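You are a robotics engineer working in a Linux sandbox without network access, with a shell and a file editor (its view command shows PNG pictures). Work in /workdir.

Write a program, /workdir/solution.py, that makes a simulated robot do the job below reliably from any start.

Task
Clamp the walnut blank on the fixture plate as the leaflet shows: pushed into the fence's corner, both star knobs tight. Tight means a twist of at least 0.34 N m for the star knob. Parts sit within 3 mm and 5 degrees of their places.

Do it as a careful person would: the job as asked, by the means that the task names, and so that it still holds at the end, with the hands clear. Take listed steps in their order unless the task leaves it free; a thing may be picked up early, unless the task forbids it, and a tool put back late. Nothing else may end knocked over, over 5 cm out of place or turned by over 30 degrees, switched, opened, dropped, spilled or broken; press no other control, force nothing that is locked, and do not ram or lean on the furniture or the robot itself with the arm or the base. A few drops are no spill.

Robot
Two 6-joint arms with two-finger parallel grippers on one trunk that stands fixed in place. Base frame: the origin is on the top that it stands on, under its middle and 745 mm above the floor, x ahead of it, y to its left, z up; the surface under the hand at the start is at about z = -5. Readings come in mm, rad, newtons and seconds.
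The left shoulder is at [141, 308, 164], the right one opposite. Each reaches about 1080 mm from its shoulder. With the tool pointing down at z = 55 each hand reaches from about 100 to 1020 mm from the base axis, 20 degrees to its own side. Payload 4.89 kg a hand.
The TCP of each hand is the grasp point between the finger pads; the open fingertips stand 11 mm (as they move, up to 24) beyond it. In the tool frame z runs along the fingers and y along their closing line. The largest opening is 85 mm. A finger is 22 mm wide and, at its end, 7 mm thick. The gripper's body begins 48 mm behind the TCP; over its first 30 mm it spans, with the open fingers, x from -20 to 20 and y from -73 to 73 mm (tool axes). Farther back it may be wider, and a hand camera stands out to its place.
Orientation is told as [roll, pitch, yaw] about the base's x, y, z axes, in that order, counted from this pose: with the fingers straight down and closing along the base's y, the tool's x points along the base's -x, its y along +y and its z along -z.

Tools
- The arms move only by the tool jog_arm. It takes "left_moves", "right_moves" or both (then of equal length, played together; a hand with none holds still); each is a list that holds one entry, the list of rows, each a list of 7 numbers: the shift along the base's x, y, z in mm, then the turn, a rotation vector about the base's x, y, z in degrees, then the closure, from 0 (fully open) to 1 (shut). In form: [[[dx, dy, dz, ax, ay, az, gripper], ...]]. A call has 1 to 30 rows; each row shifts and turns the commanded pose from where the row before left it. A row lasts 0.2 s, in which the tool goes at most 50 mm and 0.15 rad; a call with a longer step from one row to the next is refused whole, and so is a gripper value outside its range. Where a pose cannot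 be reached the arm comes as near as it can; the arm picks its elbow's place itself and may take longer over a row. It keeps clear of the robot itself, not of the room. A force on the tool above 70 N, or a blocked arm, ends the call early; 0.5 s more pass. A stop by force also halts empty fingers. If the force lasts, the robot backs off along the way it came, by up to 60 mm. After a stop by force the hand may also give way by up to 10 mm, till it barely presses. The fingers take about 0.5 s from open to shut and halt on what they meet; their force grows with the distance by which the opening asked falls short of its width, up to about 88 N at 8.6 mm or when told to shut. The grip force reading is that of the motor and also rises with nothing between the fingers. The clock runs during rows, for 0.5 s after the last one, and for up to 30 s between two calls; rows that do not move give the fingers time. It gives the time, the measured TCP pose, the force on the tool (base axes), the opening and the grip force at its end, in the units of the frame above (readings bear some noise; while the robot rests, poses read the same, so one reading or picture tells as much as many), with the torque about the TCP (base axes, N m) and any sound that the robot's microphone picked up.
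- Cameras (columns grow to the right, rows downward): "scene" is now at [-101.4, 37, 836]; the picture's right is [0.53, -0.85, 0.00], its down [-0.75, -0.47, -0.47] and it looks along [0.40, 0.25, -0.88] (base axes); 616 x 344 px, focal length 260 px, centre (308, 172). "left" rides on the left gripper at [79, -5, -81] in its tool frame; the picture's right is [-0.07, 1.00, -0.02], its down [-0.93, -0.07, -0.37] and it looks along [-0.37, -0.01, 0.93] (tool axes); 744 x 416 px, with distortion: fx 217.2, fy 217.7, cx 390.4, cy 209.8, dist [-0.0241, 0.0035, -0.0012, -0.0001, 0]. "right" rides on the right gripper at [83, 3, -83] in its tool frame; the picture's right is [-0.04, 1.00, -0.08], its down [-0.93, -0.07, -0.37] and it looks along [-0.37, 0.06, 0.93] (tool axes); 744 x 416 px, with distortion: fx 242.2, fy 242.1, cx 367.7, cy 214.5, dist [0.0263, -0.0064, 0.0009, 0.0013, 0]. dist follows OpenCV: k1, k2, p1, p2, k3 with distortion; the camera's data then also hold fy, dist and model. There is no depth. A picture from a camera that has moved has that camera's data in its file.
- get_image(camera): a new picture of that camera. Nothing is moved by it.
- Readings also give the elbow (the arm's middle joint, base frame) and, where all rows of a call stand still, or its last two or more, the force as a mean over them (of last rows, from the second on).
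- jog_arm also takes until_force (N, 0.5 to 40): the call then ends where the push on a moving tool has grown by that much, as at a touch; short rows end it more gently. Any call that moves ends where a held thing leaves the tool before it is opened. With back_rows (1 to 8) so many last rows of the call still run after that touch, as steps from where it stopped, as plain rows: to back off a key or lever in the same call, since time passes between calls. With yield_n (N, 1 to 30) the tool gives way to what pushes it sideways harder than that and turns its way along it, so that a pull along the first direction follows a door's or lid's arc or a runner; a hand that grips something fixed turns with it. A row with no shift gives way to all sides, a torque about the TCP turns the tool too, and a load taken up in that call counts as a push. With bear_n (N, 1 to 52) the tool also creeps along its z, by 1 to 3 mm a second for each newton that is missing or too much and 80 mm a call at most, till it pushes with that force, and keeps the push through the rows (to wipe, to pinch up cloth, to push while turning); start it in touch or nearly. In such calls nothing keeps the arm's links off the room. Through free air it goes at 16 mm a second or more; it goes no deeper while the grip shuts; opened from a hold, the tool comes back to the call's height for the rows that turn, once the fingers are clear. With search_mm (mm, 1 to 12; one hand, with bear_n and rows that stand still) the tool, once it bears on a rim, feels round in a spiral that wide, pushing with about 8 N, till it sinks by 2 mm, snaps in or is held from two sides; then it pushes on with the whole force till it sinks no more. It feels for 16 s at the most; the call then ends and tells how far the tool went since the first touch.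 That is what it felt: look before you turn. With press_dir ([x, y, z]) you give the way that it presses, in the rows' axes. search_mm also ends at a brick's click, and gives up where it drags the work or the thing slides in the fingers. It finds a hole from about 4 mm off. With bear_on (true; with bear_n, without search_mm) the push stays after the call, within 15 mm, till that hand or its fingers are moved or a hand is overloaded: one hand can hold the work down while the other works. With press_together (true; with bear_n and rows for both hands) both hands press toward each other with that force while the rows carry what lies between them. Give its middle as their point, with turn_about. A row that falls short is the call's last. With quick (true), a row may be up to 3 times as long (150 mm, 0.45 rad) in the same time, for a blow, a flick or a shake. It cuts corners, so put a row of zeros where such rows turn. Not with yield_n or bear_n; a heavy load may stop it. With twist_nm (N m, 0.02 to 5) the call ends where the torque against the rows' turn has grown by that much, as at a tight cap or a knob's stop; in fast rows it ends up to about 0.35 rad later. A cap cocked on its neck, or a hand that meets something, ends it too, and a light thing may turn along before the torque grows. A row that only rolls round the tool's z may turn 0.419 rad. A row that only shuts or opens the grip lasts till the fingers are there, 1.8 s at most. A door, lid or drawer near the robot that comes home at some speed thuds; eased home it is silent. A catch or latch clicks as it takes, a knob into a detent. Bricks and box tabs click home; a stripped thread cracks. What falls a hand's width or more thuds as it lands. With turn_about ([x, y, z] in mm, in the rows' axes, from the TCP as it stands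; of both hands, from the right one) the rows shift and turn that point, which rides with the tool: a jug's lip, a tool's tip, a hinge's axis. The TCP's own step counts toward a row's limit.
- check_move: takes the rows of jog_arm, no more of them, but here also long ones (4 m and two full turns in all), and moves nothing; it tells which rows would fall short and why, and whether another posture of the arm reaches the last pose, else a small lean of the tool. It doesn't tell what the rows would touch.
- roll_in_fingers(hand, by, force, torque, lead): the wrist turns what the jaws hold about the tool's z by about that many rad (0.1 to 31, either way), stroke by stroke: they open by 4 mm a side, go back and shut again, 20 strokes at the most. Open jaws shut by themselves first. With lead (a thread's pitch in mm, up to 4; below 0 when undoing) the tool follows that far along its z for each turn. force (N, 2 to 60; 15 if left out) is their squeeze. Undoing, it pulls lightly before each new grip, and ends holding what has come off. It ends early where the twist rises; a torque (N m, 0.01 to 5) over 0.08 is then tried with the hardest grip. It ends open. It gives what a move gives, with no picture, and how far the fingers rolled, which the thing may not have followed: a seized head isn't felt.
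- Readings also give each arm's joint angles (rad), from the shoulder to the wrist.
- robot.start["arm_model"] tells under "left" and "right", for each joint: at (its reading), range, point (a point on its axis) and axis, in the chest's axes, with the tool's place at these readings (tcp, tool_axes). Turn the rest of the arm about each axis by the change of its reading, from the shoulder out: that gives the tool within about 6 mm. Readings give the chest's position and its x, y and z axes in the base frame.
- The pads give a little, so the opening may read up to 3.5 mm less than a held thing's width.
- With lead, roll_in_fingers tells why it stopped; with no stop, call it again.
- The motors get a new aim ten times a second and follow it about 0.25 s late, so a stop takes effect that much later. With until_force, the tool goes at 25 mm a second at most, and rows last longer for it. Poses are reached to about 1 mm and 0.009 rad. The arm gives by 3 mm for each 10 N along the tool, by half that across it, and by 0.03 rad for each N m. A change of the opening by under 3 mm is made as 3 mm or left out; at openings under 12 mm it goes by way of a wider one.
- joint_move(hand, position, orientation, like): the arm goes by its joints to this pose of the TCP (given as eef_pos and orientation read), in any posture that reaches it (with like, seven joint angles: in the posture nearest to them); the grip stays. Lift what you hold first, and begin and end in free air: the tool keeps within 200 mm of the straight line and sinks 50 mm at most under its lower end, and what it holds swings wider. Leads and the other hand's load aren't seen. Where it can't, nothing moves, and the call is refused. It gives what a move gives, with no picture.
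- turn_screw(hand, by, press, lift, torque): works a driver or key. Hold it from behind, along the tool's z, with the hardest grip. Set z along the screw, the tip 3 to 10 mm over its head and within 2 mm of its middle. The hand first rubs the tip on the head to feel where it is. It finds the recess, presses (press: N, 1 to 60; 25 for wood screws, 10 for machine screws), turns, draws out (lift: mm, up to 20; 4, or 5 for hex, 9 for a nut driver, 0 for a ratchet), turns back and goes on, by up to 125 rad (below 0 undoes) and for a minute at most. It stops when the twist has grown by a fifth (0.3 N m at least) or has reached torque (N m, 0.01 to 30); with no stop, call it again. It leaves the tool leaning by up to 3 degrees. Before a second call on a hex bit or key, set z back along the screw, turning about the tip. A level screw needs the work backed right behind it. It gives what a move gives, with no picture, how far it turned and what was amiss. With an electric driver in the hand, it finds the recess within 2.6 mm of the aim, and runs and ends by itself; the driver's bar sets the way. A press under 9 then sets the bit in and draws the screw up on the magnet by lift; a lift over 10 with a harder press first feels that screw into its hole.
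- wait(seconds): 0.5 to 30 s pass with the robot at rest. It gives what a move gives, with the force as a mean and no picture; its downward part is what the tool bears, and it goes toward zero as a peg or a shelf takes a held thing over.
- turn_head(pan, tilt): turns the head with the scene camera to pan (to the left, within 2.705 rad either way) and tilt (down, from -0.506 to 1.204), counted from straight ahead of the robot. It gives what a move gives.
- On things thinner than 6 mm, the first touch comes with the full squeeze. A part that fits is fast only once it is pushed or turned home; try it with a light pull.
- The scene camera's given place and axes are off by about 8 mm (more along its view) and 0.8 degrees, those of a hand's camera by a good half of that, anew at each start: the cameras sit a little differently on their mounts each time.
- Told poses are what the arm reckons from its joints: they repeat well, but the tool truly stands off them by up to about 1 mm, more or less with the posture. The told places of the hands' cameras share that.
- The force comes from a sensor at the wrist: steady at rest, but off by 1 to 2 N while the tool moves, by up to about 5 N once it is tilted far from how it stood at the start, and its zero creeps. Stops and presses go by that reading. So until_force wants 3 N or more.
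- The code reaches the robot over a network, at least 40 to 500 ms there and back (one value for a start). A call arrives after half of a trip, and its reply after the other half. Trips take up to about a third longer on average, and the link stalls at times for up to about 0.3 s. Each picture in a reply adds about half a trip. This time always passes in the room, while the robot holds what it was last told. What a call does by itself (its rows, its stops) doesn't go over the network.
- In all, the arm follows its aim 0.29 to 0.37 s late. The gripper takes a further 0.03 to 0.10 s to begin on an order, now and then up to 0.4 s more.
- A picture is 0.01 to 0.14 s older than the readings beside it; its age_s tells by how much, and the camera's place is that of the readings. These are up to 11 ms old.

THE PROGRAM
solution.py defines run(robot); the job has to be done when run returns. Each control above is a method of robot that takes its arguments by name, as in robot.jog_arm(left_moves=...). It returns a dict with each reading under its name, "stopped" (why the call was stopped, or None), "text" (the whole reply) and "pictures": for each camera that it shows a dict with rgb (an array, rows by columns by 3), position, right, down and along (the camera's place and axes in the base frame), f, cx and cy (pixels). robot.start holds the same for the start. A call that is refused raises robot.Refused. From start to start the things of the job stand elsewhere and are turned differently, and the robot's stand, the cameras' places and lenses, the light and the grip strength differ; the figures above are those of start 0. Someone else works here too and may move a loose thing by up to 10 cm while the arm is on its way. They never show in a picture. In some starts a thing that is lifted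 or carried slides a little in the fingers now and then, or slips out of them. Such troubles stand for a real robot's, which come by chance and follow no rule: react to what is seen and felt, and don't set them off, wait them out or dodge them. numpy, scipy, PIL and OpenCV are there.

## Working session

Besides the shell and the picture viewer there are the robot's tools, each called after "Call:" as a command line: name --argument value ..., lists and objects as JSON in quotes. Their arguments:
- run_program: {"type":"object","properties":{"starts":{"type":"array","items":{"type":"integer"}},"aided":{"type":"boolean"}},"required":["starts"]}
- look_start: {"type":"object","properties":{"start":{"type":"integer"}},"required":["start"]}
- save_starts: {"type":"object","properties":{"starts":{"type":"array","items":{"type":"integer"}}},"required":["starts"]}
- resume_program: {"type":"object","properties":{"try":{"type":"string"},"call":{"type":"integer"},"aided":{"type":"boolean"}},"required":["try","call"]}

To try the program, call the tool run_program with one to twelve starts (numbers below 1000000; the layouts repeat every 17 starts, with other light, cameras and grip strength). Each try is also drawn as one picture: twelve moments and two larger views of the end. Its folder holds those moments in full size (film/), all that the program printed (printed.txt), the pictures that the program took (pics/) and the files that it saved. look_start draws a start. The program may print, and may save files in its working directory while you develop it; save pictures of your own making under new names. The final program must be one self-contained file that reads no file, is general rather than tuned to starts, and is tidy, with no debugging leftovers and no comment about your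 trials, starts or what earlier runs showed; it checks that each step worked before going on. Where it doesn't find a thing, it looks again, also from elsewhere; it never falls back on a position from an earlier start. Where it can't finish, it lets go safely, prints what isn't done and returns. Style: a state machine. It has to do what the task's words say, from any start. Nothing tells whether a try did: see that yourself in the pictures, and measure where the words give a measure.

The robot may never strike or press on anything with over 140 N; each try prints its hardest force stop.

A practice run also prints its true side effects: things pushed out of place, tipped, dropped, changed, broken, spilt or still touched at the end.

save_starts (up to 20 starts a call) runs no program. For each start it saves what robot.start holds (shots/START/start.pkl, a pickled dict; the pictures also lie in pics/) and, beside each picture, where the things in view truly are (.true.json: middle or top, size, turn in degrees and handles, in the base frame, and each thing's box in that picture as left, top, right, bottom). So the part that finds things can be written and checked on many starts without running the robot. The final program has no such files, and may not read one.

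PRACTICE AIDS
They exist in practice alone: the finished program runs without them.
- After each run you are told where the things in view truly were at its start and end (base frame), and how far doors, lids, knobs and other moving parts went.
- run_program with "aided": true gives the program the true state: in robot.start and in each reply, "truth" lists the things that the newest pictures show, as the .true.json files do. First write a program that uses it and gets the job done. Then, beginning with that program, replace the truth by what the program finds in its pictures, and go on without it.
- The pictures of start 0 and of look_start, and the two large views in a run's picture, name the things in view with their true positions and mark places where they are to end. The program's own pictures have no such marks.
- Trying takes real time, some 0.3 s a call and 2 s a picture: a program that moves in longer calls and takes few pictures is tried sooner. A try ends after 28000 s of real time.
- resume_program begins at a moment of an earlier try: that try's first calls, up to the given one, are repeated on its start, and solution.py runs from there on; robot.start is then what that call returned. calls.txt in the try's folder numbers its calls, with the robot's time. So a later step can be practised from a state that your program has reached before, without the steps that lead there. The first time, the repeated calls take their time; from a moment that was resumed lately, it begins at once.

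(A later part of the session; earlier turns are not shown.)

```bash
cd /workdir && cat src/c_vision.py src/d_find.py src/d_parts.py
```

```text
# ---------------------------------------------------------------- pictures and contour fitting

class Mount:
    """How a camera truly sits, against the place that the robot tells for it."""

    def __init__(self):
        self.error = np.eye(4)
        self.calibrated = False


class View:
    """One picture with its camera, the robot's body as balls, and for a hand's camera the tool's pose and gap."""

    def __init__(self, picture, mount, tool=None, gap=None, body=()):
        self.raw = np.ascontiguousarray(picture["rgb"], np.uint8)
        self.height, self.width = self.raw.shape[:2]
        axes = np.column_stack([picture["right"], picture["down"], picture["along"]])
        self.told = pose(picture["position"], Rotation.from_matrix(axes).as_matrix())
        self.focal = np.array([picture["f"], picture.get("fy", picture["f"])], float)
        self.centre = np.array([picture["cx"], picture["cy"]], float) - 0.5
        self.distortion = np.array(picture.get("dist", np.zeros(5)), float)
        self.mount, self.tool, self.gap, self.body = mount, tool, gap, body

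    @property
    def eye(self):
        return self.told @ self.mount.error

    @cached_property
    def logs(self):
        return np.log(cv2.GaussianBlur(self.raw.astype(np.float32), (0, 0), 0.7) + 8)

    def flat(self, points, eye=None):
        """Points on the undistorted image plane at unit distance."""
        eye = self.eye if eye is None else eye
        local = (points - eye[:3, 3]) @ eye[:3, :3]
        return np.clip(local[..., :2] / np.maximum(local[..., 2:], 1e-3), -30, 30)

    def pixels(self, flat):
        k1, k2, p1, p2, k3 = self.distortion
        x, y = flat[..., 0], flat[..., 1]
        square = x * x + y * y
        fade = np.minimum(1, 4.5 / np.maximum(square, 1e-9))
        near = square * fade
        radial = 1 + near * (k1 + near * (k2 + near * k3))
        bent = np.stack([x * radial + fade * (2 * p1 * x * y + p2 * (square + 2 * x * x)),
                         y * radial + fade * (p1 * (square + 2 * y * y) + 2 * p2 * x * y)], axis=-1)
        return bent * self.focal + self.centre

    def project(self, points, eye=None):
        return self.pixels(self.flat(np.asarray(points, float), eye))

    def rays(self, pixels):
        flat = (np.asarray(pixels, float) - self.centre) / self.focal
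        for _ in range(8):
            flat = flat + (pixels - self.pixels(flat)) / self.focal
        return unit(np.concatenate([flat, np.ones_like(flat[..., :1])], axis=-1)) @ self.eye[:3, :3].T

    def remoteness(self, point):
        """A point's distance, made larger toward the picture's border."""
        sight = point - self.eye[:3, 3]
        return length(sight) / max(unit(sight) @ self.eye[:3, 2], 0.01) ** 2

    def on_level(self, pixels, z):
        """Where the rays of these pixels meet the level z."""
        rays, origin = self.rays(pixels), self.eye[:3, 3]
        return origin + rays * (z - origin[2]) / np.minimum(rays[..., 2:], -0.02)

    @cached_property
    def open_area(self):
        """The pixels that the robot doesn't cover."""
        covered = np.zeros((self.height, self.width), np.uint8)
        if self.tool is not None:
            self.paint(covered, Shape(hand_pieces(self.gap)), self.tool)
            margin = 5 if self.mount.calibrated else 25
            covered = cv2.dilate(covered, np.ones((margin, margin), np.uint8))
        eye = self.eye
        for *centre, radius in self.body:
            sight = centre - eye[:3, 3]
            if sight @ eye[:3, 2] > radius:
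                self.paint(covered, Shape([circle(0.85 * radius, 0, count=10)]), pose(centre, turn(turn_between(Z, sight))))
        covered[:2] = covered[-2:] = covered[:, :2] = covered[:, -2:] = 1
        return covered == 0

    def paint(self, image, shape, frame, origin=(0, 0)):
        corners = np.round((self.project(carry(frame, shape.corners)) - origin) * 8).astype(np.int32)
        for piece in shape.pieces:
            cv2.fillConvexPoly(image, cv2.convexHull(corners[piece]), 1, shift=3)

    def lookup(self, image, pixels):
        column = np.clip(np.round(pixels[..., 0]).astype(int), 0, self.width - 1)
        row = np.clip(np.round(pixels[..., 1]).astype(int), 0, self.height - 1)
        return image[row, column]

    def shows(self, points):
        return self.lookup(self.open_area, self.project(points))

    def resample(self, points):
        """The logs of the colours at a grid of points, and which of the points are in sight."""
        pixels = self.project(points)
        logs = cv2.remap(self.logs, pixels.astype(np.float32), None, cv2.INTER_LINEAR,
                         borderMode=cv2.BORDER_REPLICATE)
        return logs, self.lookup(self.open_area, pixels)


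def hull_order(flat):
    return cv2.convexHull(flat.astype(np.float32), returnPoints=False)[:, 0]


def depth_inside(points, polygon):
    """How far points lie inside a convex, counter-clockwise polygon; negative outside."""
    along = unit(np.roll(polygon, -1, axis=0) - polygon)
    inward = np.column_stack([-along[:, 1], along[:, 0]])
    return (points @ inward.T - np.sum(polygon * inward, axis=1)).min(axis=1)


class Contour:
    """Points along the outline of a shape in one view, each with the picture's edge that lies nearest."""

    def __init__(self, view, shape, corners, reach, solids=None, spacing=1.5):
        self.view = view
        flat = view.flat(corners) * view.focal[0]
        eye = view.eye[:3, 3]
        hulls = [piece[hull_order(flat[piece])] for piece in shape.pieces]
        loops = [(hull, shape.tint, True) for hull in hulls]
        for rim, tint in shape.rims:
            a, b, c = corners[rim[[0, len(rim) // 3, 2 * len(rim) // 3]]]
            if unit(np.cross(b - a, c - a)) @ unit(eye - a) > 0.25:
                loops.append((rim[::-1], tint, False))
        first = np.concatenate([loop for loop, _, _ in loops] + [[]]).astype(int)
        second = np.concatenate([np.roll(loop, -1) for loop, _, _ in loops] + [[]]).astype(int)
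        owner = np.repeat(np.arange(len(loops)), [len(loop) for loop, _, _ in loops]).astype(int)
        sides = np.linalg.norm(flat[second] - flat[first], axis=1)
        ends = np.cumsum(sides)
        marks = np.arange(spacing / 2, sides.sum(), max(spacing, sides.sum() / 900))
        side = np.minimum(np.searchsorted(ends, marks), len(sides) - 1)
        first, second, owner = first[side], second[side], owner[side]
        share = (1 - (ends[side] - marks) / sides[side])[:, None]
        points = flat[first] * (1 - share) + flat[second] * share
        along = unit(flat[second] - flat[first])
        outward = np.column_stack([along[:, 1], -along[:, 0]])
        pixels = view.pixels(points / view.focal[0])
        keep = view.lookup(view.open_area, pixels)
        outer = np.array([is_outer for _, _, is_outer in loops], bool)[owner]
        for hull in hulls if len(hulls) > 1 else []:
            keep &= ~outer | (depth_inside(points + 0.7 * outward, flat[hull]) < 0)
        places = corners[first] * (1 - share) + corners[second] * share
        if solids is not None:
            keep &= ~solids.hide(places, eye)
        self.tolerance = 0.5 + 0.5 * view.focal[0] / np.maximum((places[keep] - eye) @ view.eye[:3, 2], 50)
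        along = unit(view.pixels((points + along) / view.focal[0]) - pixels)[keep]
        self.first, self.second, self.share, self.outer = first[keep], second[keep], share[keep], outer[keep]
        self.normals = np.column_stack([along[:, 1], -along[:, 0]])
        self.pixels = pixels[keep]
        self.offsets, self.found = np.zeros(keep.sum()), np.zeros(keep.sum(), bool)
        if keep.any():
            self._find_edges(np.array([tint for _, tint, _ in loops])[owner[keep]], along, reach)
        self.edges = self.pixels + self.normals * self.offsets[:, None]

    def _find_edges(self, tints, along, reach):
        steps = np.arange(-math.ceil(reach) - 2, math.ceil(reach) + 2.1, 0.5)
        grid = self.pixels[:, None] + self.normals[:, None] * steps[:, None]
        low = np.maximum(grid.min(axis=(0, 1)).astype(int) - 5, 0)
        high = grid.max(axis=(0, 1)).astype(int) + 6
        patch = cv2.GaussianBlur(self.view.raw[low[1]:high[1], low[0]:high[0]].astype(np.float32), (0, 0), 0.6)
        profile = sum(cv2.remap(patch, (grid - low + along[:, None] * aside).astype(np.float32), None,
                                cv2.INTER_CUBIC, borderMode=cv2.BORDER_REPLICATE) for aside in (-0.7, 0, 0.7)) / 3
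        profile = np.maximum(profile, 0)
        slope = np.linalg.norm(profile[:, 5:-1] + profile[:, 4:-2] - profile[:, 2:-4] - profile[:, 1:-5], axis=2) / 3
        logs = np.log(profile + 8)
        change = logs[:, 1:-7] - logs[:, 7:-1]
        contrast = np.where(tints.any(axis=1)[:, None], np.einsum("nsc,nc->ns", change, tints),
                            np.linalg.norm(change, axis=2))
        before, here, after = slope[:, :-2], slope[:, 1:-1], slope[:, 2:]
        steps = steps[4:-4]
        sharp = here / (profile[:, 4:-4].mean(axis=2) + 25)
        merit = np.sqrt(sharp) * np.clip(contrast, 0, 0.6) * np.exp(-(steps / reach) ** 2)
        merit *= (here >= before) & (here > after) & (contrast > 0.07) & (sharp > 0.03) & (np.abs(steps) <= reach)
        best = np.arange(len(merit)), merit.argmax(axis=1)
        bend = np.minimum(before[best] - 2 * here[best] + after[best], -1e-6)
        self.found = merit[best] > 0
        self.offsets = (steps[best[1]] + 0.25 * (before[best] - after[best]) / bend) * self.found

    def misses(self, corners, eye=None):
        """How many pixels the outline with these corners lies off each edge that was found."""
        points = corners[self.first] * (1 - self.share) + corners[self.second] * self.share
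        return np.sum((self.view.project(points, eye) - self.edges) * self.normals, axis=1)[self.found]

    @property
    def hits(self):
        return self.found & (np.abs(self.offsets) < self.tolerance)


def fit(views, shape, place, spread, reaches=(5, 3, 2), solids=None, start=None):
    """Fit the unknowns of place(unknowns, view) -> corners to the views' edges.

    Returns the unknowns and the share of the outline that lies on an edge.
    """
    value = np.zeros(len(spread)) if start is None else start
    for reach in reaches:
        contours = [Contour(view, shape, place(value, view), reach, solids) for view in views]
        value = solve(lambda trial: np.concatenate([c.misses(place(trial, c.view)) for c in contours]),
                      spread, value, rounds=1, soft=max(0.35, reach / 5))
    hits = np.concatenate([Contour(view, shape, place(value, view), 2, solids).hits for view in views])
    return value, hits.sum() / (len(hits) + 10)


def fit_pose(views, shape, frame, spread, reaches=(5, 3, 2), solids=None):
    step, support = fit(views, shape, lambda trial, _: carry(nudged(frame, trial), shape.corners),
                        spread, reaches, solids)
    return nudged(frame, step), support


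# ---------------------------------------------------------------- finding the plate

def spots(image, size):
    """How much an image stands out from its surroundings, in spots of about this size."""
    return cv2.GaussianBlur(image, (0, 0), 0.3 * size) - cv2.GaussianBlur(image, (0, 0), 0.9 * size)


def peaks(image, floor, size, most):
    """The indices of the highest local maxima."""
    found = np.argwhere((image > floor) & (image == cv2.dilate(image, np.ones((size, size), np.uint8))))
    return found[np.argsort(-image[tuple(found.T)])[:most]]


def find_plate(view):
    """The plate's pose and the kit's scale from one view, or None. Any two dark spots may be the pins' holes."""
    cell, top = 2.0, 14.0
    grid = level_grid(np.arange(0, 700, cell), np.arange(-650, 850, cell), top)
    logs, seen = view.resample(grid)
    dark, yellow, blue = (spots(logs @ np.float32(tint), size / cell) * seen
                          for tint, size in ((DARK, 10), (YELLOW, 18), (BLUE, 18)))
    holes = peaks(dark, 0.06, 7, 250) @ (1, 1j)
    first, second = (np.ravel(side) for side in np.meshgrid(holes, holes))
    twist = (first - second) / (complex(*PIN_HOLES[0]) - complex(*PIN_HOLES[1]))
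    likely = np.abs(np.abs(twist) * cell - 0.96) < 0.12
    first, twist = first[likely], twist[likely]
    middle = first - twist * complex(*PIN_HOLES[0])

    def evidence(image, places, enough):
        at = middle[:, None] + twist[:, None] * (np.array(places) @ (1, 1j))
        rows, columns = (np.clip(np.round(part).astype(int), 0, size - 1)
                         for part, size in zip((at.real, at.imag), image.shape))
        return np.clip(image[rows, columns] / enough, 0, 1).mean(axis=1)

    merit = 2 * evidence(dark, PLAIN_HOLES, 0.12) + evidence(yellow, PIN_HOLES, 0.1) + evidence(blue, POST_HOLES, 0.1)
    if not np.any(merit > 2.9):
        return None
    best = merit.argmax()
    scale = abs(twist[best]) * cell
    plate = pose(grid[0, 0] + cell * np.array([middle[best].real, middle[best].imag, 0]), turn(Z * np.angle(twist[best])))
    step, support = fit([view], PLATE_MARKS, lambda trial, _: carry(nudged(plate, trial), PLATE_MARKS.corners * (scale + trial[6])),
                        [5, 5, 0, 0.01, 0.01, 0.04, 0.03], (3, 2, 2))
    return (nudged(plate, step), scale + step[6]) if support > 0.5 else None


def sight_plate(view, plate, scale, solids=None):
    """The edges of the plate's marks in a view whose camera may be some way off, or None."""
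    marks = PLATE_MARKS.scaled(scale)
    seen, support = max((fit_pose([view], marks, shifted(plate, (dx, dy, 0)), [10, 10, 10, 0.02, 0.02, 0.03],
                                  (6, 4, 3, 2, 2), solids) for dx in (-8, 0, 8) for dy in (-8, 0, 8)),
                        key=lambda result: result[1])
    contour = Contour(view, marks, carry(seen, marks.corners), 2, solids)
    return contour if support > 0.6 and contour.hits.sum() > 60 else None


def calibrate(contours, plate, scale, plate_spread):
    """The error of a camera's mount, the plate's pose and the kit's scale that agree best with these sightings."""
    def misses(trial):
        corners = carry(nudged(plate, trial[6:12]), PLATE_MARKS.corners * (scale + trial[12]))
        return np.concatenate([contour.misses(corners, nudged(contour.view.told, play) @ nudged(np.eye(4), trial[:6]))
                               for contour, play in zip(contours, trial[13:].reshape(-1, 6))])

    spread = [4, 4, 8, 0.01, 0.01, 0.01] + plate_spread + [0.4, 0.4, 0.4, 0.001, 0.001, 0.001] * len(contours)
    found = solve(misses, spread, rounds=5, soft=0.4)
    return nudged(np.eye(4), found[:6]), nudged(plate, found[6:12]), scale + found[12]


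# ---------------------------------------------------------------- finding loose parts

ON_ITS_SUPPORT = [8, 8, 0, 0, 0, 0.2]


def patches(view, tint):
    """The pixels of each region that stands out from its surroundings in this tint."""
    image = view.logs @ np.float32(tint)
    levels = np.arange(np.percentile(image[view.open_area], 25), image.max(), 0.07)[::-1]
    cores = []
    for level in levels:
        count, labels, stats, _ = cv2.connectedComponentsWithStats(((image > level) & view.open_area).astype(np.uint8))
        known = {labels[pixel]: (area, told) for pixel, area, told in sorted(cores, key=lambda core: core[1])}
        cores = []
        for label in 1 + np.flatnonzero((stats[1:, 4] >= 16) & (stats[1:, 4] < 40000)):
            left, top, width, height, area = stats[label]
            pixels = np.argwhere(labels[top:top + height, left:left + width] == label) + (top, left)
            before, told = known.get(label, (0, 0))
            steady = area - before < 0.25 * area + 2 * math.sqrt(area)
            if steady and area > 1.4 * told:
                told = area
                yield pixels[:, ::-1]
            cores.append((tuple(pixels[0]), area, told))


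def overlap(view, shape, frame, pixels):
    """Slide a pose along its level onto a patch. Returns the share of overlap with the patch, and the pose."""
    margin = np.ptp(pixels, axis=0).max() // 2 + 6
    low = np.maximum(pixels.min(axis=0) - margin, 0)
    high = pixels.max(axis=0) + margin
    in_sight = view.open_area[low[1]:high[1], low[0]:high[0]]
    for settled in (False, True):
        cover = np.zeros(in_sight.shape, np.uint8)
        view.paint(cover, shape, frame, low)
        moments = cv2.moments(cover & in_sight, True)
        if not 0.45 < moments["m00"] / len(pixels) < 2.2:
            return 0.0, frame
        if settled:
            shared = int(cover[pixels[:, 1] - low[1], pixels[:, 0] - low[0]].sum())
            return shared / (moments["m00"] + len(pixels) - shared), frame
        centres = [low + np.array([moments["m10"], moments["m01"]]) / moments["m00"], pixels.mean(axis=0)]
        frame = shifted(frame, np.diff(view.on_level(np.array(centres), carry(frame, shape.middle)[2]), axis=0)[0])


def guesses(view, kind, shape, height_at):
    """Rough poses of parts of this kind in a view, best first, each with its overlap."""
    found = []
    size = np.sort(np.ptp(shape.corners, axis=0))
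    for pixels in patches(view, shape.tint):
        centre = pixels.mean(axis=0)
        spot = view.on_level(centre, height_at(view.on_level(centre, 15)) + size[0] / 2)
        sight = spot - view.eye[:3, 3]
        area = len(pixels) * (unit(sight) @ view.eye[:3, 2]) ** 3 * (length(sight) / view.focal[0]) ** 2
        if unit(sight)[2] > -0.45 or not 0.6 * size[0] * size[1] < area < 1.8 * size[1] * size[2]:
            continue
        spot[2] = height_at(spot)
        (xx, xy), (_, yy) = np.cov(view.on_level(pixels[::1 + len(pixels) // 200], spot[2])[:, :2].T)
        long_way = math.atan2(2 * xy, xx - yy) / 2
        for rest, yaws in RESTS[kind].items():
            frames = [shape.resting(turn(Z * (long_way + yaw * DEG)) @ turn(np.multiply(rest, DEG)), spot) for yaw in yaws]
            if overlap(view, shape, frames[0], pixels)[0] > 0.3:
                found.append(max((overlap(view, shape, frame, pixels) for frame in frames), key=itemgetter(0)))
    return sorted((guess for guess in found if guess[0] > 0.55), key=itemgetter(0), reverse=True)



def edge_field(views, grid):
    """The views' edges on a grid of points, as vectors at twice an edge's angle. Near, steep views count most."""
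    total, weights = np.zeros(grid.shape[:2], complex), 1e-12
    for view in views:
        logs, seen = view.resample(grid)
        along, across = np.gradient(logs, axis=(0, 1))
        edges = ((along + 1j * across) ** 2).sum(axis=2)
        sight = view.eye[:3, 3] - grid
        weight = seen * (sight[..., 2] / (sight ** 2).sum(axis=2)) ** 2
        total += weight * edges / (np.abs(edges) + 0.06 ** 2)
        weights = weights + weight
    return np.dstack([total.real / weights, total.imag / weights]).astype(np.float32)


def outline_template(shape, rotation, cell):
    """The outline of a turned shape from above, in the form of an edge field."""
    corners = ((shape.corners - shape.middle) @ rotation.T)[:, :2] / cell
    half = np.ceil(np.abs(corners).max(axis=0)).astype(int) + 3
    cover = np.zeros(4 * (2 * half + 1), np.float32)
    for piece in shape.pieces:
        cv2.fillConvexPoly(cover, cv2.convexHull(np.int32(4 * (corners[piece] + half) + 2)[:, ::-1].copy()), 1)
    along, across = np.gradient(cv2.resize(cover, None, fx=0.25, fy=0.25, interpolation=cv2.INTER_AREA))
    edges = (along + 1j * across) ** 2
    return np.dstack([edges.real, edges.imag]) / np.abs(edges).sum()


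def outline_guesses(views, shape, area, rotations):
    """Rough poses of a shape that rests on the area, a grid of points, best first; rotations are in the grid's axes."""
    cell = length(area[1, 0] - area[0, 0])
    axes = turn(turn_between(X, area[1, 0] - area[0, 0]))
    field = edge_field(views, area + 0.85 * np.ptp(shape.corners @ rotations[0][2]) * Z)
    merits = []
    for rotation in rotations:
        template = outline_template(shape, rotation, cell)
        padded = np.pad(field, [(size // 2, size // 2) for size in template.shape[:2]] + [(0, 0)])
        merits.append(cv2.matchTemplate(padded, template, cv2.TM_CCORR))
    best, which = np.max(merits, axis=0), np.argmax(merits, axis=0)
    return [(best[at], shape.resting(axes @ rotations[which[at]], area[at])) for at in map(tuple, peaks(best, 0.15, 9, 8))]
```

```bash
cd /workdir && cat dev.py tmp/sum.py tmp/plan.py tmp/exp.py; ls runs
```

```text
"""dev helper: loads the source pieces into one namespace"""
import glob,pickle,sys,time
for _f in sorted(glob.glob('/workdir/src/*.py')):
    exec(compile(open(_f).read(),_f,'exec'))
np.set_printoptions(precision=2,suppress=True,linewidth=160)
def tool_of(r,h):
    return pose(r[h+'_eef_pos'],Rotation.from_euler('xyz',r[h+'_orientation']).as_matrix()@np.diag([-1.,1,-1]))
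def load_log(path,mounts=None):
    mounts=mounts or {h:Mount() for h in('left','right','scene')}
    out=[]
    for l in pickle.load(open(path,'rb')):
        h=l['hand'];v=View(l['o']['pictures'][h],mounts[h],*((tool_of(l['r'],h),l['r'][h+'_finger_gap']) if h!='scene' else ()))
        v.tag=l['tag'];v.hand=h;v.truth=l['o'].get('truth');v.r=l['r'];out.append(v)
    return out
def overlay(view,items,size=400,pad=15,gamma=.7,box_=None):
    cs=[Contour(view,s,c,2) for s,c in items]
    P=np.vstack([view.project(c) for s,c in items])
    lo=P.min(0)-pad;hi=P.max(0)+pad;c=(lo+hi)/2;w=min(max(hi-lo),760)
    if box_: c=np.array(box_[:2]);w=box_[2]
    k=size/w;M=np.array([[k,0,size/2-k*c[0]],[0,k,size/2-k*c[1]]])
    im=cv2.warpAffine(view.raw[:,:,::-1].copy(),M,(size,size),flags=cv2.INTER_CUBIC)
    im=(255*(im/255.)**gamma).astype(np.uint8)
    for C in cs:
        for p,h in zip(C.pixels,C.hits):
            q=M@[*p,1];cv2.circle(im,(int(round(q[0])),int(round(q[1]))),1,(0,255,0) if h else (255,0,255),-1)
    return im[::-1,::-1].copy() if view.tool is not None else im
def sheet(ims,cols,path='/workdir/tmp/a.png'):
    ims=list(ims)
    while len(ims)%cols: ims.append(ims[0]*0)
    cv2.imwrite(path,np.vstack([np.hstack(ims[i:i+cols]) for i in range(0,len(ims),cols)]))
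def topdown(view,z,xr,yr,res):
    xs=np.arange(xr[1],xr[0],-res);ys=np.arange(yr[1],yr[0],-res)
    G=np.stack([*np.meshgrid(xs,ys,indexing='ij'),np.full((len(xs),len(ys)),z)],-1)
    return cv2.remap(view.raw[:,:,::-1].copy(),view.project(G).astype(np.float32),None,cv2.INTER_CUBIC)
def load_survey(path):
    d=pickle.load(open(path,'rb'));M={h:Mount() for h in('left','right','scene')};V=[];T={}
    for l in d['log']:
        v=View(l['pic'],M[l['hand']],l['tool'],l['gap'],l['body']);v.tag=l['tag'];v.hand=l['hand'];V.append(v)
        for t in (l['truth'] or []) if not isinstance(l['truth'],dict) else l['truth']['things']: T[(t['name'],*t['centre'][:2])]=t
    d.update(V=V,M=M,T=list(T.values()));del d['log'];return d
def extra(o):
    known=('clock','left_','right_','chest','head pan','left joints','right joints')
    return [l for l in o['text'].split('\n') if not l.startswith(known)]
SH={'left':np.array([60,420,164.]),'right':np.array([60,-420,164.])}
def survey(s):
    r=pickle.load(open('/workdir/tmp/cals.pkl','rb'))[s];d=load_survey(r['f']);d['plate'],d['scale']=r['plate'],r['scale']
    for h in('left','right'):d['M'][h].error=nudged(np.eye(4),r[h]);d['M'][h].calibrated=True
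    d['table']=d['plate'][2,3]-20*d['scale'];return d
import re,os
def views_of(run):
    log=pickle.load(open(run+'/tap.pkl','rb'));M={h:Mount() for h in('left','right','scene')};tr=open(run+'/trace.txt').read();first=None
    for m in re.finditer(r'calibrated (\w+) \d+ \d+ \[(.*?)\] \[(.*?)\] ([\d.]+)',tr):
        M[m[1]].error=nudged(np.eye(4),np.array(m[2].split(),float)/(1,1,1,57,57,57));M[m[1]].calibrated=True;first=first or m
    files=sorted(f for f in glob.glob(run+'/pics/*.png') if int(os.path.basename(f).split('_')[0])>0);files.sort(key=lambda f:int(os.path.basename(f).split('_')[0]))
    files=files[len(files)-sum(n=='get_image' for n,_,_ in log):];V={};last=None
    for i,(n,k,o) in enumerate(log):
        if 'left_eef_pos' in o:last=o
        if n=='get_image':
            h=k['camera'];f=files.pop(0);V[i]=View(dict(o['pictures'][h],rgb=cv2.imread(f)[:,:,::-1]),M[h],tool_of(last,h),last[h+'_finger_gap']);V[i].file=f;V[i].hand=h
    v=next(iter(V.values()));sc=float(first[4]);P=next(filter(None,map(find_plate,V.values())))[0]
    P=fit_pose(list(V.values())[:7],PLATE_MARKS.scaled(sc),pose(np.array(first[3].split(),float),turn(Z*heading(P))),[0,0,0,0,0,.05])[0]
    return V,P,sc,log
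def calls(run,pat):
    return [int(m[1]) for m in re.finditer(r'\[(\d+)\] '+pat,open(run+'/trace.txt').read())]
def trace(*a):print(*a)
import sys,re,glob,pickle
for r in sorted(sum((glob.glob('runs/%s*'%a) for a in sys.argv[1:]),[]),key=lambda r:(r[:8],int(r.split('start')[1]))):
    print('==',r);L=open(r+'/trace.txt').read().split('\n');cur='';held=0
    for l in L:
        w=l.split()
        if len(w)<2:continue
        if w[1]=='--':cur=' '.join(w[3:]);continue
        show=w[1] in('SETBACK','SEARCHED','look_from','look_for','NOTE')
        if w[1]=='TWISTS':print('  ',w[0],'TW n=%d'%(len(w)-4),*w[-5:])
        if w[1]=='calibrated':show=int(w[4])<6
        if w[1]=='survey':show=len(w)<32 or min(map(float,w[5::2]))<.6
        if w[1]=='held':held=float(w[2]);show=held<.5
        if w[1]=='slid':show=float(w[2])>held+.1
        if w[1] in('sight','check','plate'):show=float(w[2+(w[1]=='sight')])<.55 or max(abs(float(x)) for x in re.findall(r'-?\d+\.\d*',l.split('[')[2]))>2.2
        if w[1]=='pull':show=w[2]=='False'
        if show:print('  ',re.sub(r' +',' ',l)[:170],'<',cur)
    try:
        for i,(n,k,o) in enumerate(pickle.load(open(r+'/tap.pkl','rb'))):
            if n not in('jog_arm','wait'):continue
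            t=[l for l in o['text'].split('\n') if not l.startswith(('clock','left_','right_','chest','head pan','left joints','right joints')) and 'by the amount asked' not in l and l.strip()]
            if t and 'search_mm' not in k:print('   TEXT',i,' / '.join(t)[:200])
    except FileNotFoundError:pass
from dev import *
class Fake:
    def __init__(s,n): s.start=pickle.load(open(f'shots/{n}/start.pkl','rb'))
def world(s,jitter=0,rng=None):
    d=survey(s);b=Bench();b.set_plate(d['plate'],d['scale']);b.views=[v for v in d['V'] if v.hand=='left' and v.tag!='start']
    for t in d['T']:
        k=t['name'].split()[-1]
        if t['name']=='fixture leaflet':b.leaflet=Part('leaflet',LEAFLET.scaled(t['size'][0]/399),pose((*t['centre'][:2],b.table),turn(Z*(heading(b.plate)+wrap(t['yaw']*DEG-heading(b.plate),math.pi/2)))))
        if k in SHAPES:
            sh=b.shapes[k];c=[]
            for dy in(0,90,180,270):
                R=turn(Z*(t['yaw']+dy)*DEG)@turn(Y*(90*DEG if t['tilt']>45 else 0));f=sh.resting(R,(*t['centre'][:2],b.table+8*(k=='washer')))
                V=b.best_views(b.views,f[:3,3],b.tall,2);c.append(fit_pose(V,sh,f,[1,1,0,0,0,.05],(2,)) if V else (f,0))
            b.loose.append(Part(k,sh,max(c,key=itemgetter(1))[0]))
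    b.tall=Solids(b.tall_pieces());dz=b.table-b.plate[2,3]
    b.stands=[Part('rack',RACK,b.plate@pose((155,0,dz))),Part('block',BLOCK.scaled(b.scale),b.plate@pose((-48,-233,dz)))]
    r=Fake(s);L,R=Arm(r,'left',b),Arm(r,'right',b);L.partner=R;R.partner=L;L.mount.calibrated=True
    return b,[L,R]
if __name__=='__main__':
  for s in list(map(int,sys.argv[1:])):
    b,arms=world(s);out=[];t0=time.time()
    for st in STEPS:
        seat=Part(st.kind,b.shapes[st.kind],st.seat(b.plate,b.scale))
        T=equal_poses(seat) if st.kind!='knob' else [shifted(seat.frame,7*Z)@spin(a*DEG) for a in range(0,360,18)]
        G=[g for p in b.loose if p.kind==st.kind for g in [Planner(b,p).grasp(arms,T,st.kind=='knob')] if g]
        if G:
            g=min(G,key=attrgetter('cost'));b.loose.remove(g.part);g.arm.mount.calibrated=True
            out.append('%s %s%.0f/%d'%(st.kind[:2],g.arm.side[0].upper(),g.cost,round(math.acos(-g.hold[2,2])/DEG)))
        else:out.append(st.kind+' NONE')
        b.fitted.append(seat)
    print(s,'%.0fs'%(time.time()-t0),' | '.join(out),flush=True)
def run(robot):
    st=dict(robot.start);st['pictures']={h:robot.get_image(camera=h)['pictures'][h] for h in('left','right')}
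    st.setdefault('arm_model',{h:{'point':[(60,y,0)]} for h,y in(('left',420),('right',-420))});st.setdefault('chest position',(0,0,164))
    robot.start=st;j=Job(robot);b=j.bench;L,R=j.arms
    b.set_plate(pose((366.11,407.37,13.21),turn(Z*-12.29*DEG)),.9244)
    L.mount.error=nudged(np.eye(4),np.array([-3.76,2.67,-.4,-.35/57,-.41/57,-.27/57]));L.mount.calibrated=True
    for step,mode in zip(STEPS[-2:],'AB'):
        seat=step.seat(b.plate,b.scale);k=Part('knob',b.shapes['knob'],seat);P=Planner(b,k)
        hold=P.hold(seat,0,0,0);t=seat@spin(170*DEG)@hold;L.opening=60
        L.travel(L.gate(t),[t]);v=L.look()
        f,s=max((fit_pose([v],k.shape,seat@spin(a*DEG),[1,1,0,0,0,.2]) for a in range(0,72,12)),key=itemgetter(1))
        yaw=heading(f)+90*DEG;yaw=140*DEG+wrap(yaw-140*DEG,72*DEG);trace('knob',s,f[:3,3]-seat[:3,3],yaw/DEG)
        t=pose(seat[:3,3],turn(Z*yaw))@pose((0,-1.6,0))@hold
        L.move([L.gate(t)]);L.feel(t,step=4);L.set_opening(46.7-2);trace('gap',L.gap,L.force,L.torque)
        ax=seat[:3,3];h0=L.tool
        def rd(n=4):
            T=[L.torque[2]]
            for _ in range(n):L.rest();T.append(L.torque[2])
            return np.array(T)
        if mode=='A':
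            for i in range(6):
                T=[];F=[]
                for _ in range(5):j.stroke(L,ax,-3*DEG,1.25);T.append(L.torque[2]);F.append(L.torque[0])
                trace(i,round(heading(L.tool@inverse(h0))/DEG),L.gap,np.array(T),np.array(F),L.force)
        else:
            for tw in(.2,.3,.4,.4,.5,.5,.6,.6,.7,.8):
                h0=L.tool;stp=j.stroke(L,ax,-50*DEG,1.25,swing=.03,twist_nm=tw)
                trace(tw,stp,round(heading(L.tool@inverse(h0))/DEG),L.gap,rd(2),L.force,robot.log[-3][2]['stopped'])
                L.set_opening(56);L.set_opening(43.7);trace('grip',L.torque)
        L.set_opening(60);L.rise();v=L.look()
        g,s=max((fit_pose([v],k.shape,seat@spin(a*DEG),[1,1,0,0,0,.2]) for a in range(0,72,12)),key=itemgetter(1))
        trace('slip',wrap(heading(g)-heading(f)-heading(L.tool@inverse(t)),72*DEG)/DEG)
002_start1
003_start0
005_start0
006_start0
007_start0
008_start0
009_start0
010_start0
011_start0
012_start0
012_start9
013_start1
013_start2
013_start3
013_start4
013_start5
013_start6
013_start7
013_start9
014_start10
014_start11
014_start12
014_start13
014_start14
014_start15
014_start16
014_start8
015_start10
016_start0
016_start14
017_start0
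018_start0
019_start1
019_start10
019_start13
019_start15
019_start2
019_start3
019_start6
019_start9
```

```bash
cd /workdir && sed -i "s/and 'by the amount asked' not in l/and 'by the amount asked' not in l and 'by as much as was asked' not in l and 'commanded pose now lies' not in l/" tmp/sum.py && python3 tmp/sum.py 019 | cut -c1-190 | head -120; grep -h TWISTS runs/019*/trace.txt
```

```text
== runs/019_start1
   [53] look_from the right arm has no free way < left locating pin
   [107] SETBACK the left arm was held up < right locating pin
   [107] SETBACK the right locating pin slipped out < right locating pin
   [113] look_for pin 1 [] < right locating pin
   [117] look_for pin 2 [(array([493.36, 513.85, 19.59]), np.float64(0.79), np.True_)] < right locating pin
   [163] SETBACK the left arm was held up < blank
   [163] SETBACK the blank slipped out < blank
   [169] look_for blank 1 [] < blank
   [173] look_for blank 2 [(array([481.05, 750.86, 7.87]), np.float64(0.89), np.True_)] < blank
   [222] SETBACK the right arm was held up < right heel post
   [222] SETBACK the right heel post slipped out < right heel post
   [228] look_for post 1 [] < right heel post
   [234] look_for post 2 [(array([338.64, 549.3 , 39.89]), np.float64(0.83), np.True_), (array([317.75, 328.3 , 9.58]), np.float64(0.65), np.False_)] < right heel post
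   [237] sight post 0.06 [1.95 0.19 0. 0. 0. 0. ] < right heel post
   [237] SETBACK the right heel post isn't where it was < right heel post
   [239] SETBACK no grasp brings the right heel post to its place < right heel post
   [239] SETBACK no grasp brings the right heel post to its place < right heel post
   [239] SETBACK no grasp brings the right heel post to its place < right heel post
   TEXT 107 heard: thud / stopped in row 8 (left hand): the held thing left the tool; the commanded pose is now the measured one
   TEXT 163 stopped in row 9 (left hand): the held thing left the tool; the commanded pose is now the measured one
   TEXT 222 heard: thud / stopped in row 14 (right hand): the held thing left the tool; the commanded pose is now the measured one
== runs/019_start2
   [53] look_from the right arm has no free way < left locating pin
   [194] held 0.47 [-0. 0.26 0. 0. 0. 0. ] < right heel post
   [194] slid 0.83 [-0. 0.37 -0.03 0. -7.39 0.01] < right heel post
   [198] SEARCHED [-0.27 -4.24 9.27 0.77 -0.43 -0.52] [1.7 0.3 1. ] < right heel post
   [200] SEARCHED [-0.27 4.76 5.97 0.71 -0.47 -0.21] [1.1 0. 0.7] < right heel post
   [207] SEARCHED [-9.92 0.36 -0.19 -0.01 0.17 -0.17] [2.9 0.6 2.4] < right heel post
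   [211] check 0.49 [-0.22 0.23 -0. 0. 0. 0. ] < right heel post
   [247] SEARCHED [-0.1 0.57 0.75 0.02 0.31 1.81] [ 0.9 -0.3 2.2] < right clamp arm
   [305] SEARCHED [-0.02 -0.41 2.09 0.3 0.3 0.45] [0.3 0. 1.3] < left star knob
   [307] SEARCHED [ 0.58 -0.61 1.69 0.64 0.69 0.45] [ 0.7 -0.6 1. ] < left star knob
   [494] TW n=40 0.27 0.39 0.37 0.37 0.41
   [539] TW n=40 0.27 0.25 0.33 0.4 0.43
== runs/019_start3
   [39] look_from the right arm has no free way < left locating pin
   [104] SETBACK the fingers met something on their way down < right locating pin
   [110] sight pin 0.45 [0.95 0.04 0. 0. 0. 0. ] < right locating pin
   [110] SETBACK the right locating pin isn't where it was < right locating pin
   [116] look_for pin 1 [] < right locating pin
   [120] look_for pin 2 [(array([156.74, 362.83, 18.1 ]), np.float64(0.64), np.True_)] < right locating pin
   [124] look_for pin 3 [(array([156.7 , 362.92, 18.1 ]), np.float64(0.75), np.True_), (array([406.43, 582.58, 36.92]), np.float64(0.59), np.True_)] < right locating pin
   [127] sight pin 0.42 [0.6 0.25 0. 0. 0. 0. ] < right locating pin
   [127] SETBACK the right locating pin isn't where it was < right locating pin
   [133] look_for pin 1 [] < right locating pin
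   [137] look_for pin 2 [(array([156.4 , 363.12, 18.1 ]), np.float64(0.79), np.True_)] < right locating pin
   [140] sight pin 0.45 [0.57 0.04 0. 0. 0. 0. ] < right locating pin
   [140] SETBACK the right locating pin isn't where it was < right locating pin
   [146] look_for pin 1 [] < right locating pin
   [150] look_for pin 2 [(array([156.51, 363.3 , 18.1 ]), np.float64(0.74), np.True_), (array([412.35, 600.68, 36.92]), np.float64(0.69), np.True_), (array([ 331.75, -208.96 < right locating
   [154] look_for pin 3 [(array([156.42, 363.27, 18.1 ]), np.float64(0.76), np.True_), (array([412.35, 600.68, 36.92]), np.float64(0.69), np.True_), (array([ 331.75, -208.96 < right locating
   [157] sight pin 0.45 [ 0.43 -0.46 0. 0. 0. 0. ] < right locating pin
   [157] SETBACK the right locating pin isn't where it was < right locating pin
   [163] look_for pin 1 [] < right locating pin
   [167] look_for pin 2 [(array([ 394.89, -275.99, 18.1 ]), np.float64(0.77), np.True_), (array([156.47, 363.13, 18.1 ]), np.float64(0.71), np.True_)] < right locating pin
   [170] sight pin 0.0 [0. 0. 0. 0. 0. 0.] < right locating pin
   [170] SETBACK the right locating pin isn't where it was < right locating pin
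   TEXT 104 right hand out of reach, approached as far as the arm can: row 12 (row 12: the arm would meet the robot's body; short by 4.0 mm and 0.0 rad)
== runs/019_start6
   [181] SETBACK the fingers met something on their way down < right heel post
   [187] SETBACK the fingers met something on their way down < right heel post
   [194] SETBACK the fingers met something on their way down < right heel post
   [201] SETBACK the fingers met something on their way down < right heel post
   [209] SETBACK the fingers met something on their way down < right heel post
   [217] SETBACK the fingers met something on their way down < right heel post
   TEXT 181 right hand out of reach, approached as far as the arm can: row 8 (row 8: the arm would meet the robot's body; short by 4.0 mm and 0.0 rad)
   TEXT 187 right hand out of reach, approached as far as the arm can: row 9 (row 9: the arm would meet the robot's body; short by 4.0 mm and 0.0 rad)
   TEXT 194 left hand out of reach, approached as far as the arm can: row 9 (row 9: the arm would meet the robot's body; short by 4.0 mm and 0.0 rad)
   TEXT 201 right hand out of reach, approached as far as the arm can: row 10 (row 10: the arm would meet the robot's body; short by 4.0 mm and 0.0 rad)
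   TEXT 209 left hand out of reach, approached as far as the arm can: row 9 (row 9: the arm would meet the robot's body; short by 4.0 mm and 0.0 rad)
   TEXT 217 right hand out of reach, approached as far as the arm can: row 9 (row 9: the arm would meet the robot's body; short by 4.0 mm and 0.0 rad)
== runs/019_start9
   [99] SETBACK the right arm was held up < left locating pin
   [101] SETBACK the right arm was held up < left locating pin
   [103] SETBACK the right arm was held up < left locating pin
   [105] SETBACK the right arm was held up < left locating pin
   [107] SETBACK the right arm was held up < left locating pin
   [109] SETBACK the right arm was held up < left locating pin
   TEXT 99 right hand out of reach, approached as far as the arm can: row 17 (row 17: the arm would meet the other arm; short by 5.0 mm and 0.0 rad)
   TEXT 101 right hand out of reach, approached as far as the arm can: row 1 (row 1: the arm would meet the other arm; short by 22.0 mm and 0.017 rad)
   TEXT 103 right hand out of reach, approached as far as the arm can: row 1 (row 1: the arm would meet the other arm; short by 22.0 mm and 0.017 rad)
   TEXT 105 right hand out of reach, approached as far as the arm can: row 1 (row 1: the arm would meet the other arm; short by 22.0 mm and 0.017 rad)
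   TEXT 107 right hand out of reach, approached as far as the arm can: row 1 (row 1: the arm would meet the other arm; short by 22.0 mm and 0.017 rad)
   TEXT 109 right hand out of reach, approached as far as the arm can: row 1 (row 1: the arm would meet the other arm; short by 22.0 mm and 0.017 rad)
== runs/019_start10
   [22] look_from the right arm has no free way < left locating pin
   [41] look_from the left arm has no free way < left locating pin
   [135] SETBACK the right arm has no free way < blank
   [138] SETBACK the right arm has no free way < blank
   [141] SETBACK the right arm has no free way < blank
   [144] SETBACK the right arm has no free way < blank
   [147] SETBACK the right arm has no free way < blank
   [150] SETBACK the right arm has no free way < blank
== runs/019_start13
   [77] look_from the right arm has no free way < left locating pin
   [82] survey 19 0.96 rack 0.59 block 0.85 blank 0.90 fence 0.89 knob 0.74 knob 0.74 arm 0.86 arm 0.82 post 0.83 post 0.83 pin 0.86 pin 0.82 washer 0.75 washer 0.68 < left locating pin
   [112] held 0.49 [-0.26 -0.06 0. 0. 0. 0. ] < right locating pin
   [118] check 0.47 [-0.28 -0.55 0. 0. 0. 0. ] < right locating pin
   [131] slid 0.97 [ 0.02 -0.07 2.6 0. -3.88 0.11] < fence
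   [151] slid 0.95 [ 0.12 0.17 1.91 0. 3.06 -0.05] < blank
   [162] SETBACK the left arm was held up < left heel post
   [444] TW n=40 0.26 0.31 0.48 0.51 0.5
   [490] TW n=40 0.03 0.05 0.05 0.05 0.04
   TEXT 162 left hand out of reach, approached as far as the arm can: row 27 (row 27: the arm would meet the robot's body; short by 6.0 mm and 0.0 rad)
   TEXT 314 stopped in row 2 (left hand): the held thing left the tool; the commanded pose is now the measured one
   TEXT 320 stopped in row 2 (left hand): the held thing left the tool; the commanded pose is now the measured one
   TEXT 321 stopped in row 5 (left hand): the held thing left the tool; the commanded pose is now the measured one
== runs/019_start15
   [31] look_from the left arm was held up < left locating pin
   [55] look_from the right arm has no free way < left locating pin
   [69] look_from the right arm has no free way < left locating pin
   [71] look_from the right arm has no free way < left locating pin
   [73] look_from the right arm has no free way < left locating pin
   [75] look_from the right arm has no free way < left locating pin
   [86] look_from the right arm has no free way < left locating pin
   [88] look_from the right arm has no free way < left locating pin
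   [147] SEARCHED [ 0.18 -0.8 0.46 2.17 0.1 1.72] [ 0.1 -0.8 0.5] < fence
   [152] SETBACK the right arm has no free way < blank
   [155] SETBACK the right arm has no free way < blank
[444] TWISTS 1.43 0.01 0.18 0.2 0.23 0.25 0.3 0.32 0.38 0.36 0.42 0.39 0.4 0.46 0.47 0.43 0.44 0.45 0.43 0.4 0.47 0.42 0.37 0.34 0.22 0.37 0.49 0.48 0.45 0.41 0.42 0.43 0.43 0.41 0.42 0.39 0.3 0.26 0.31 0.48 0.51 0.5
[490] TWISTS 1.43 -0.01 0.04 0.04 0.05 0.02 0.03 0.05 0.05 0.04 0.05 0.05 0.04 0.06 0.06 0.05 0.04 0.06 0.05 0.05 0.05 0.05 0.06 0.05 0.05 0.06 0.05 0.06 0.05 0.05 0.06 0.04 0.04 0.04 0.03 0.05 0.04 0.03 0.05 0.05 0.05 0.04
[494] TWISTS 0.85 0.02 0.17 0.16 0.18 0.2 0.23 0.23 0.25 0.28 0.31 0.34 0.31 0.35 0.34 0.37 0.35 0.39 0.36 0.36 0.36 0.33 0.35 0.35 0.33 0.3 0.34 0.34 0.32 0.35 0.36 0.34 0.33 0.36 0.33 0.31 0.26 0.27 0.39 0.37 0.37 0.41
[539] TWISTS 0.85 0.02 0.17 0.14 0.15 0.19 0.23 0.27 0.29 0.34 0.34 0.39 0.41 0.44 0.45 0.4 0.38 0.38 0.41 0.35 0.15 0.38 0.37 0.35 0.3 0.25 0.35 0.44 0.34 0.33 0.3 0.28 0.33 0.4 0.33 0.38 0.37 0.27 0.25 0.33 0.4 0.43
```

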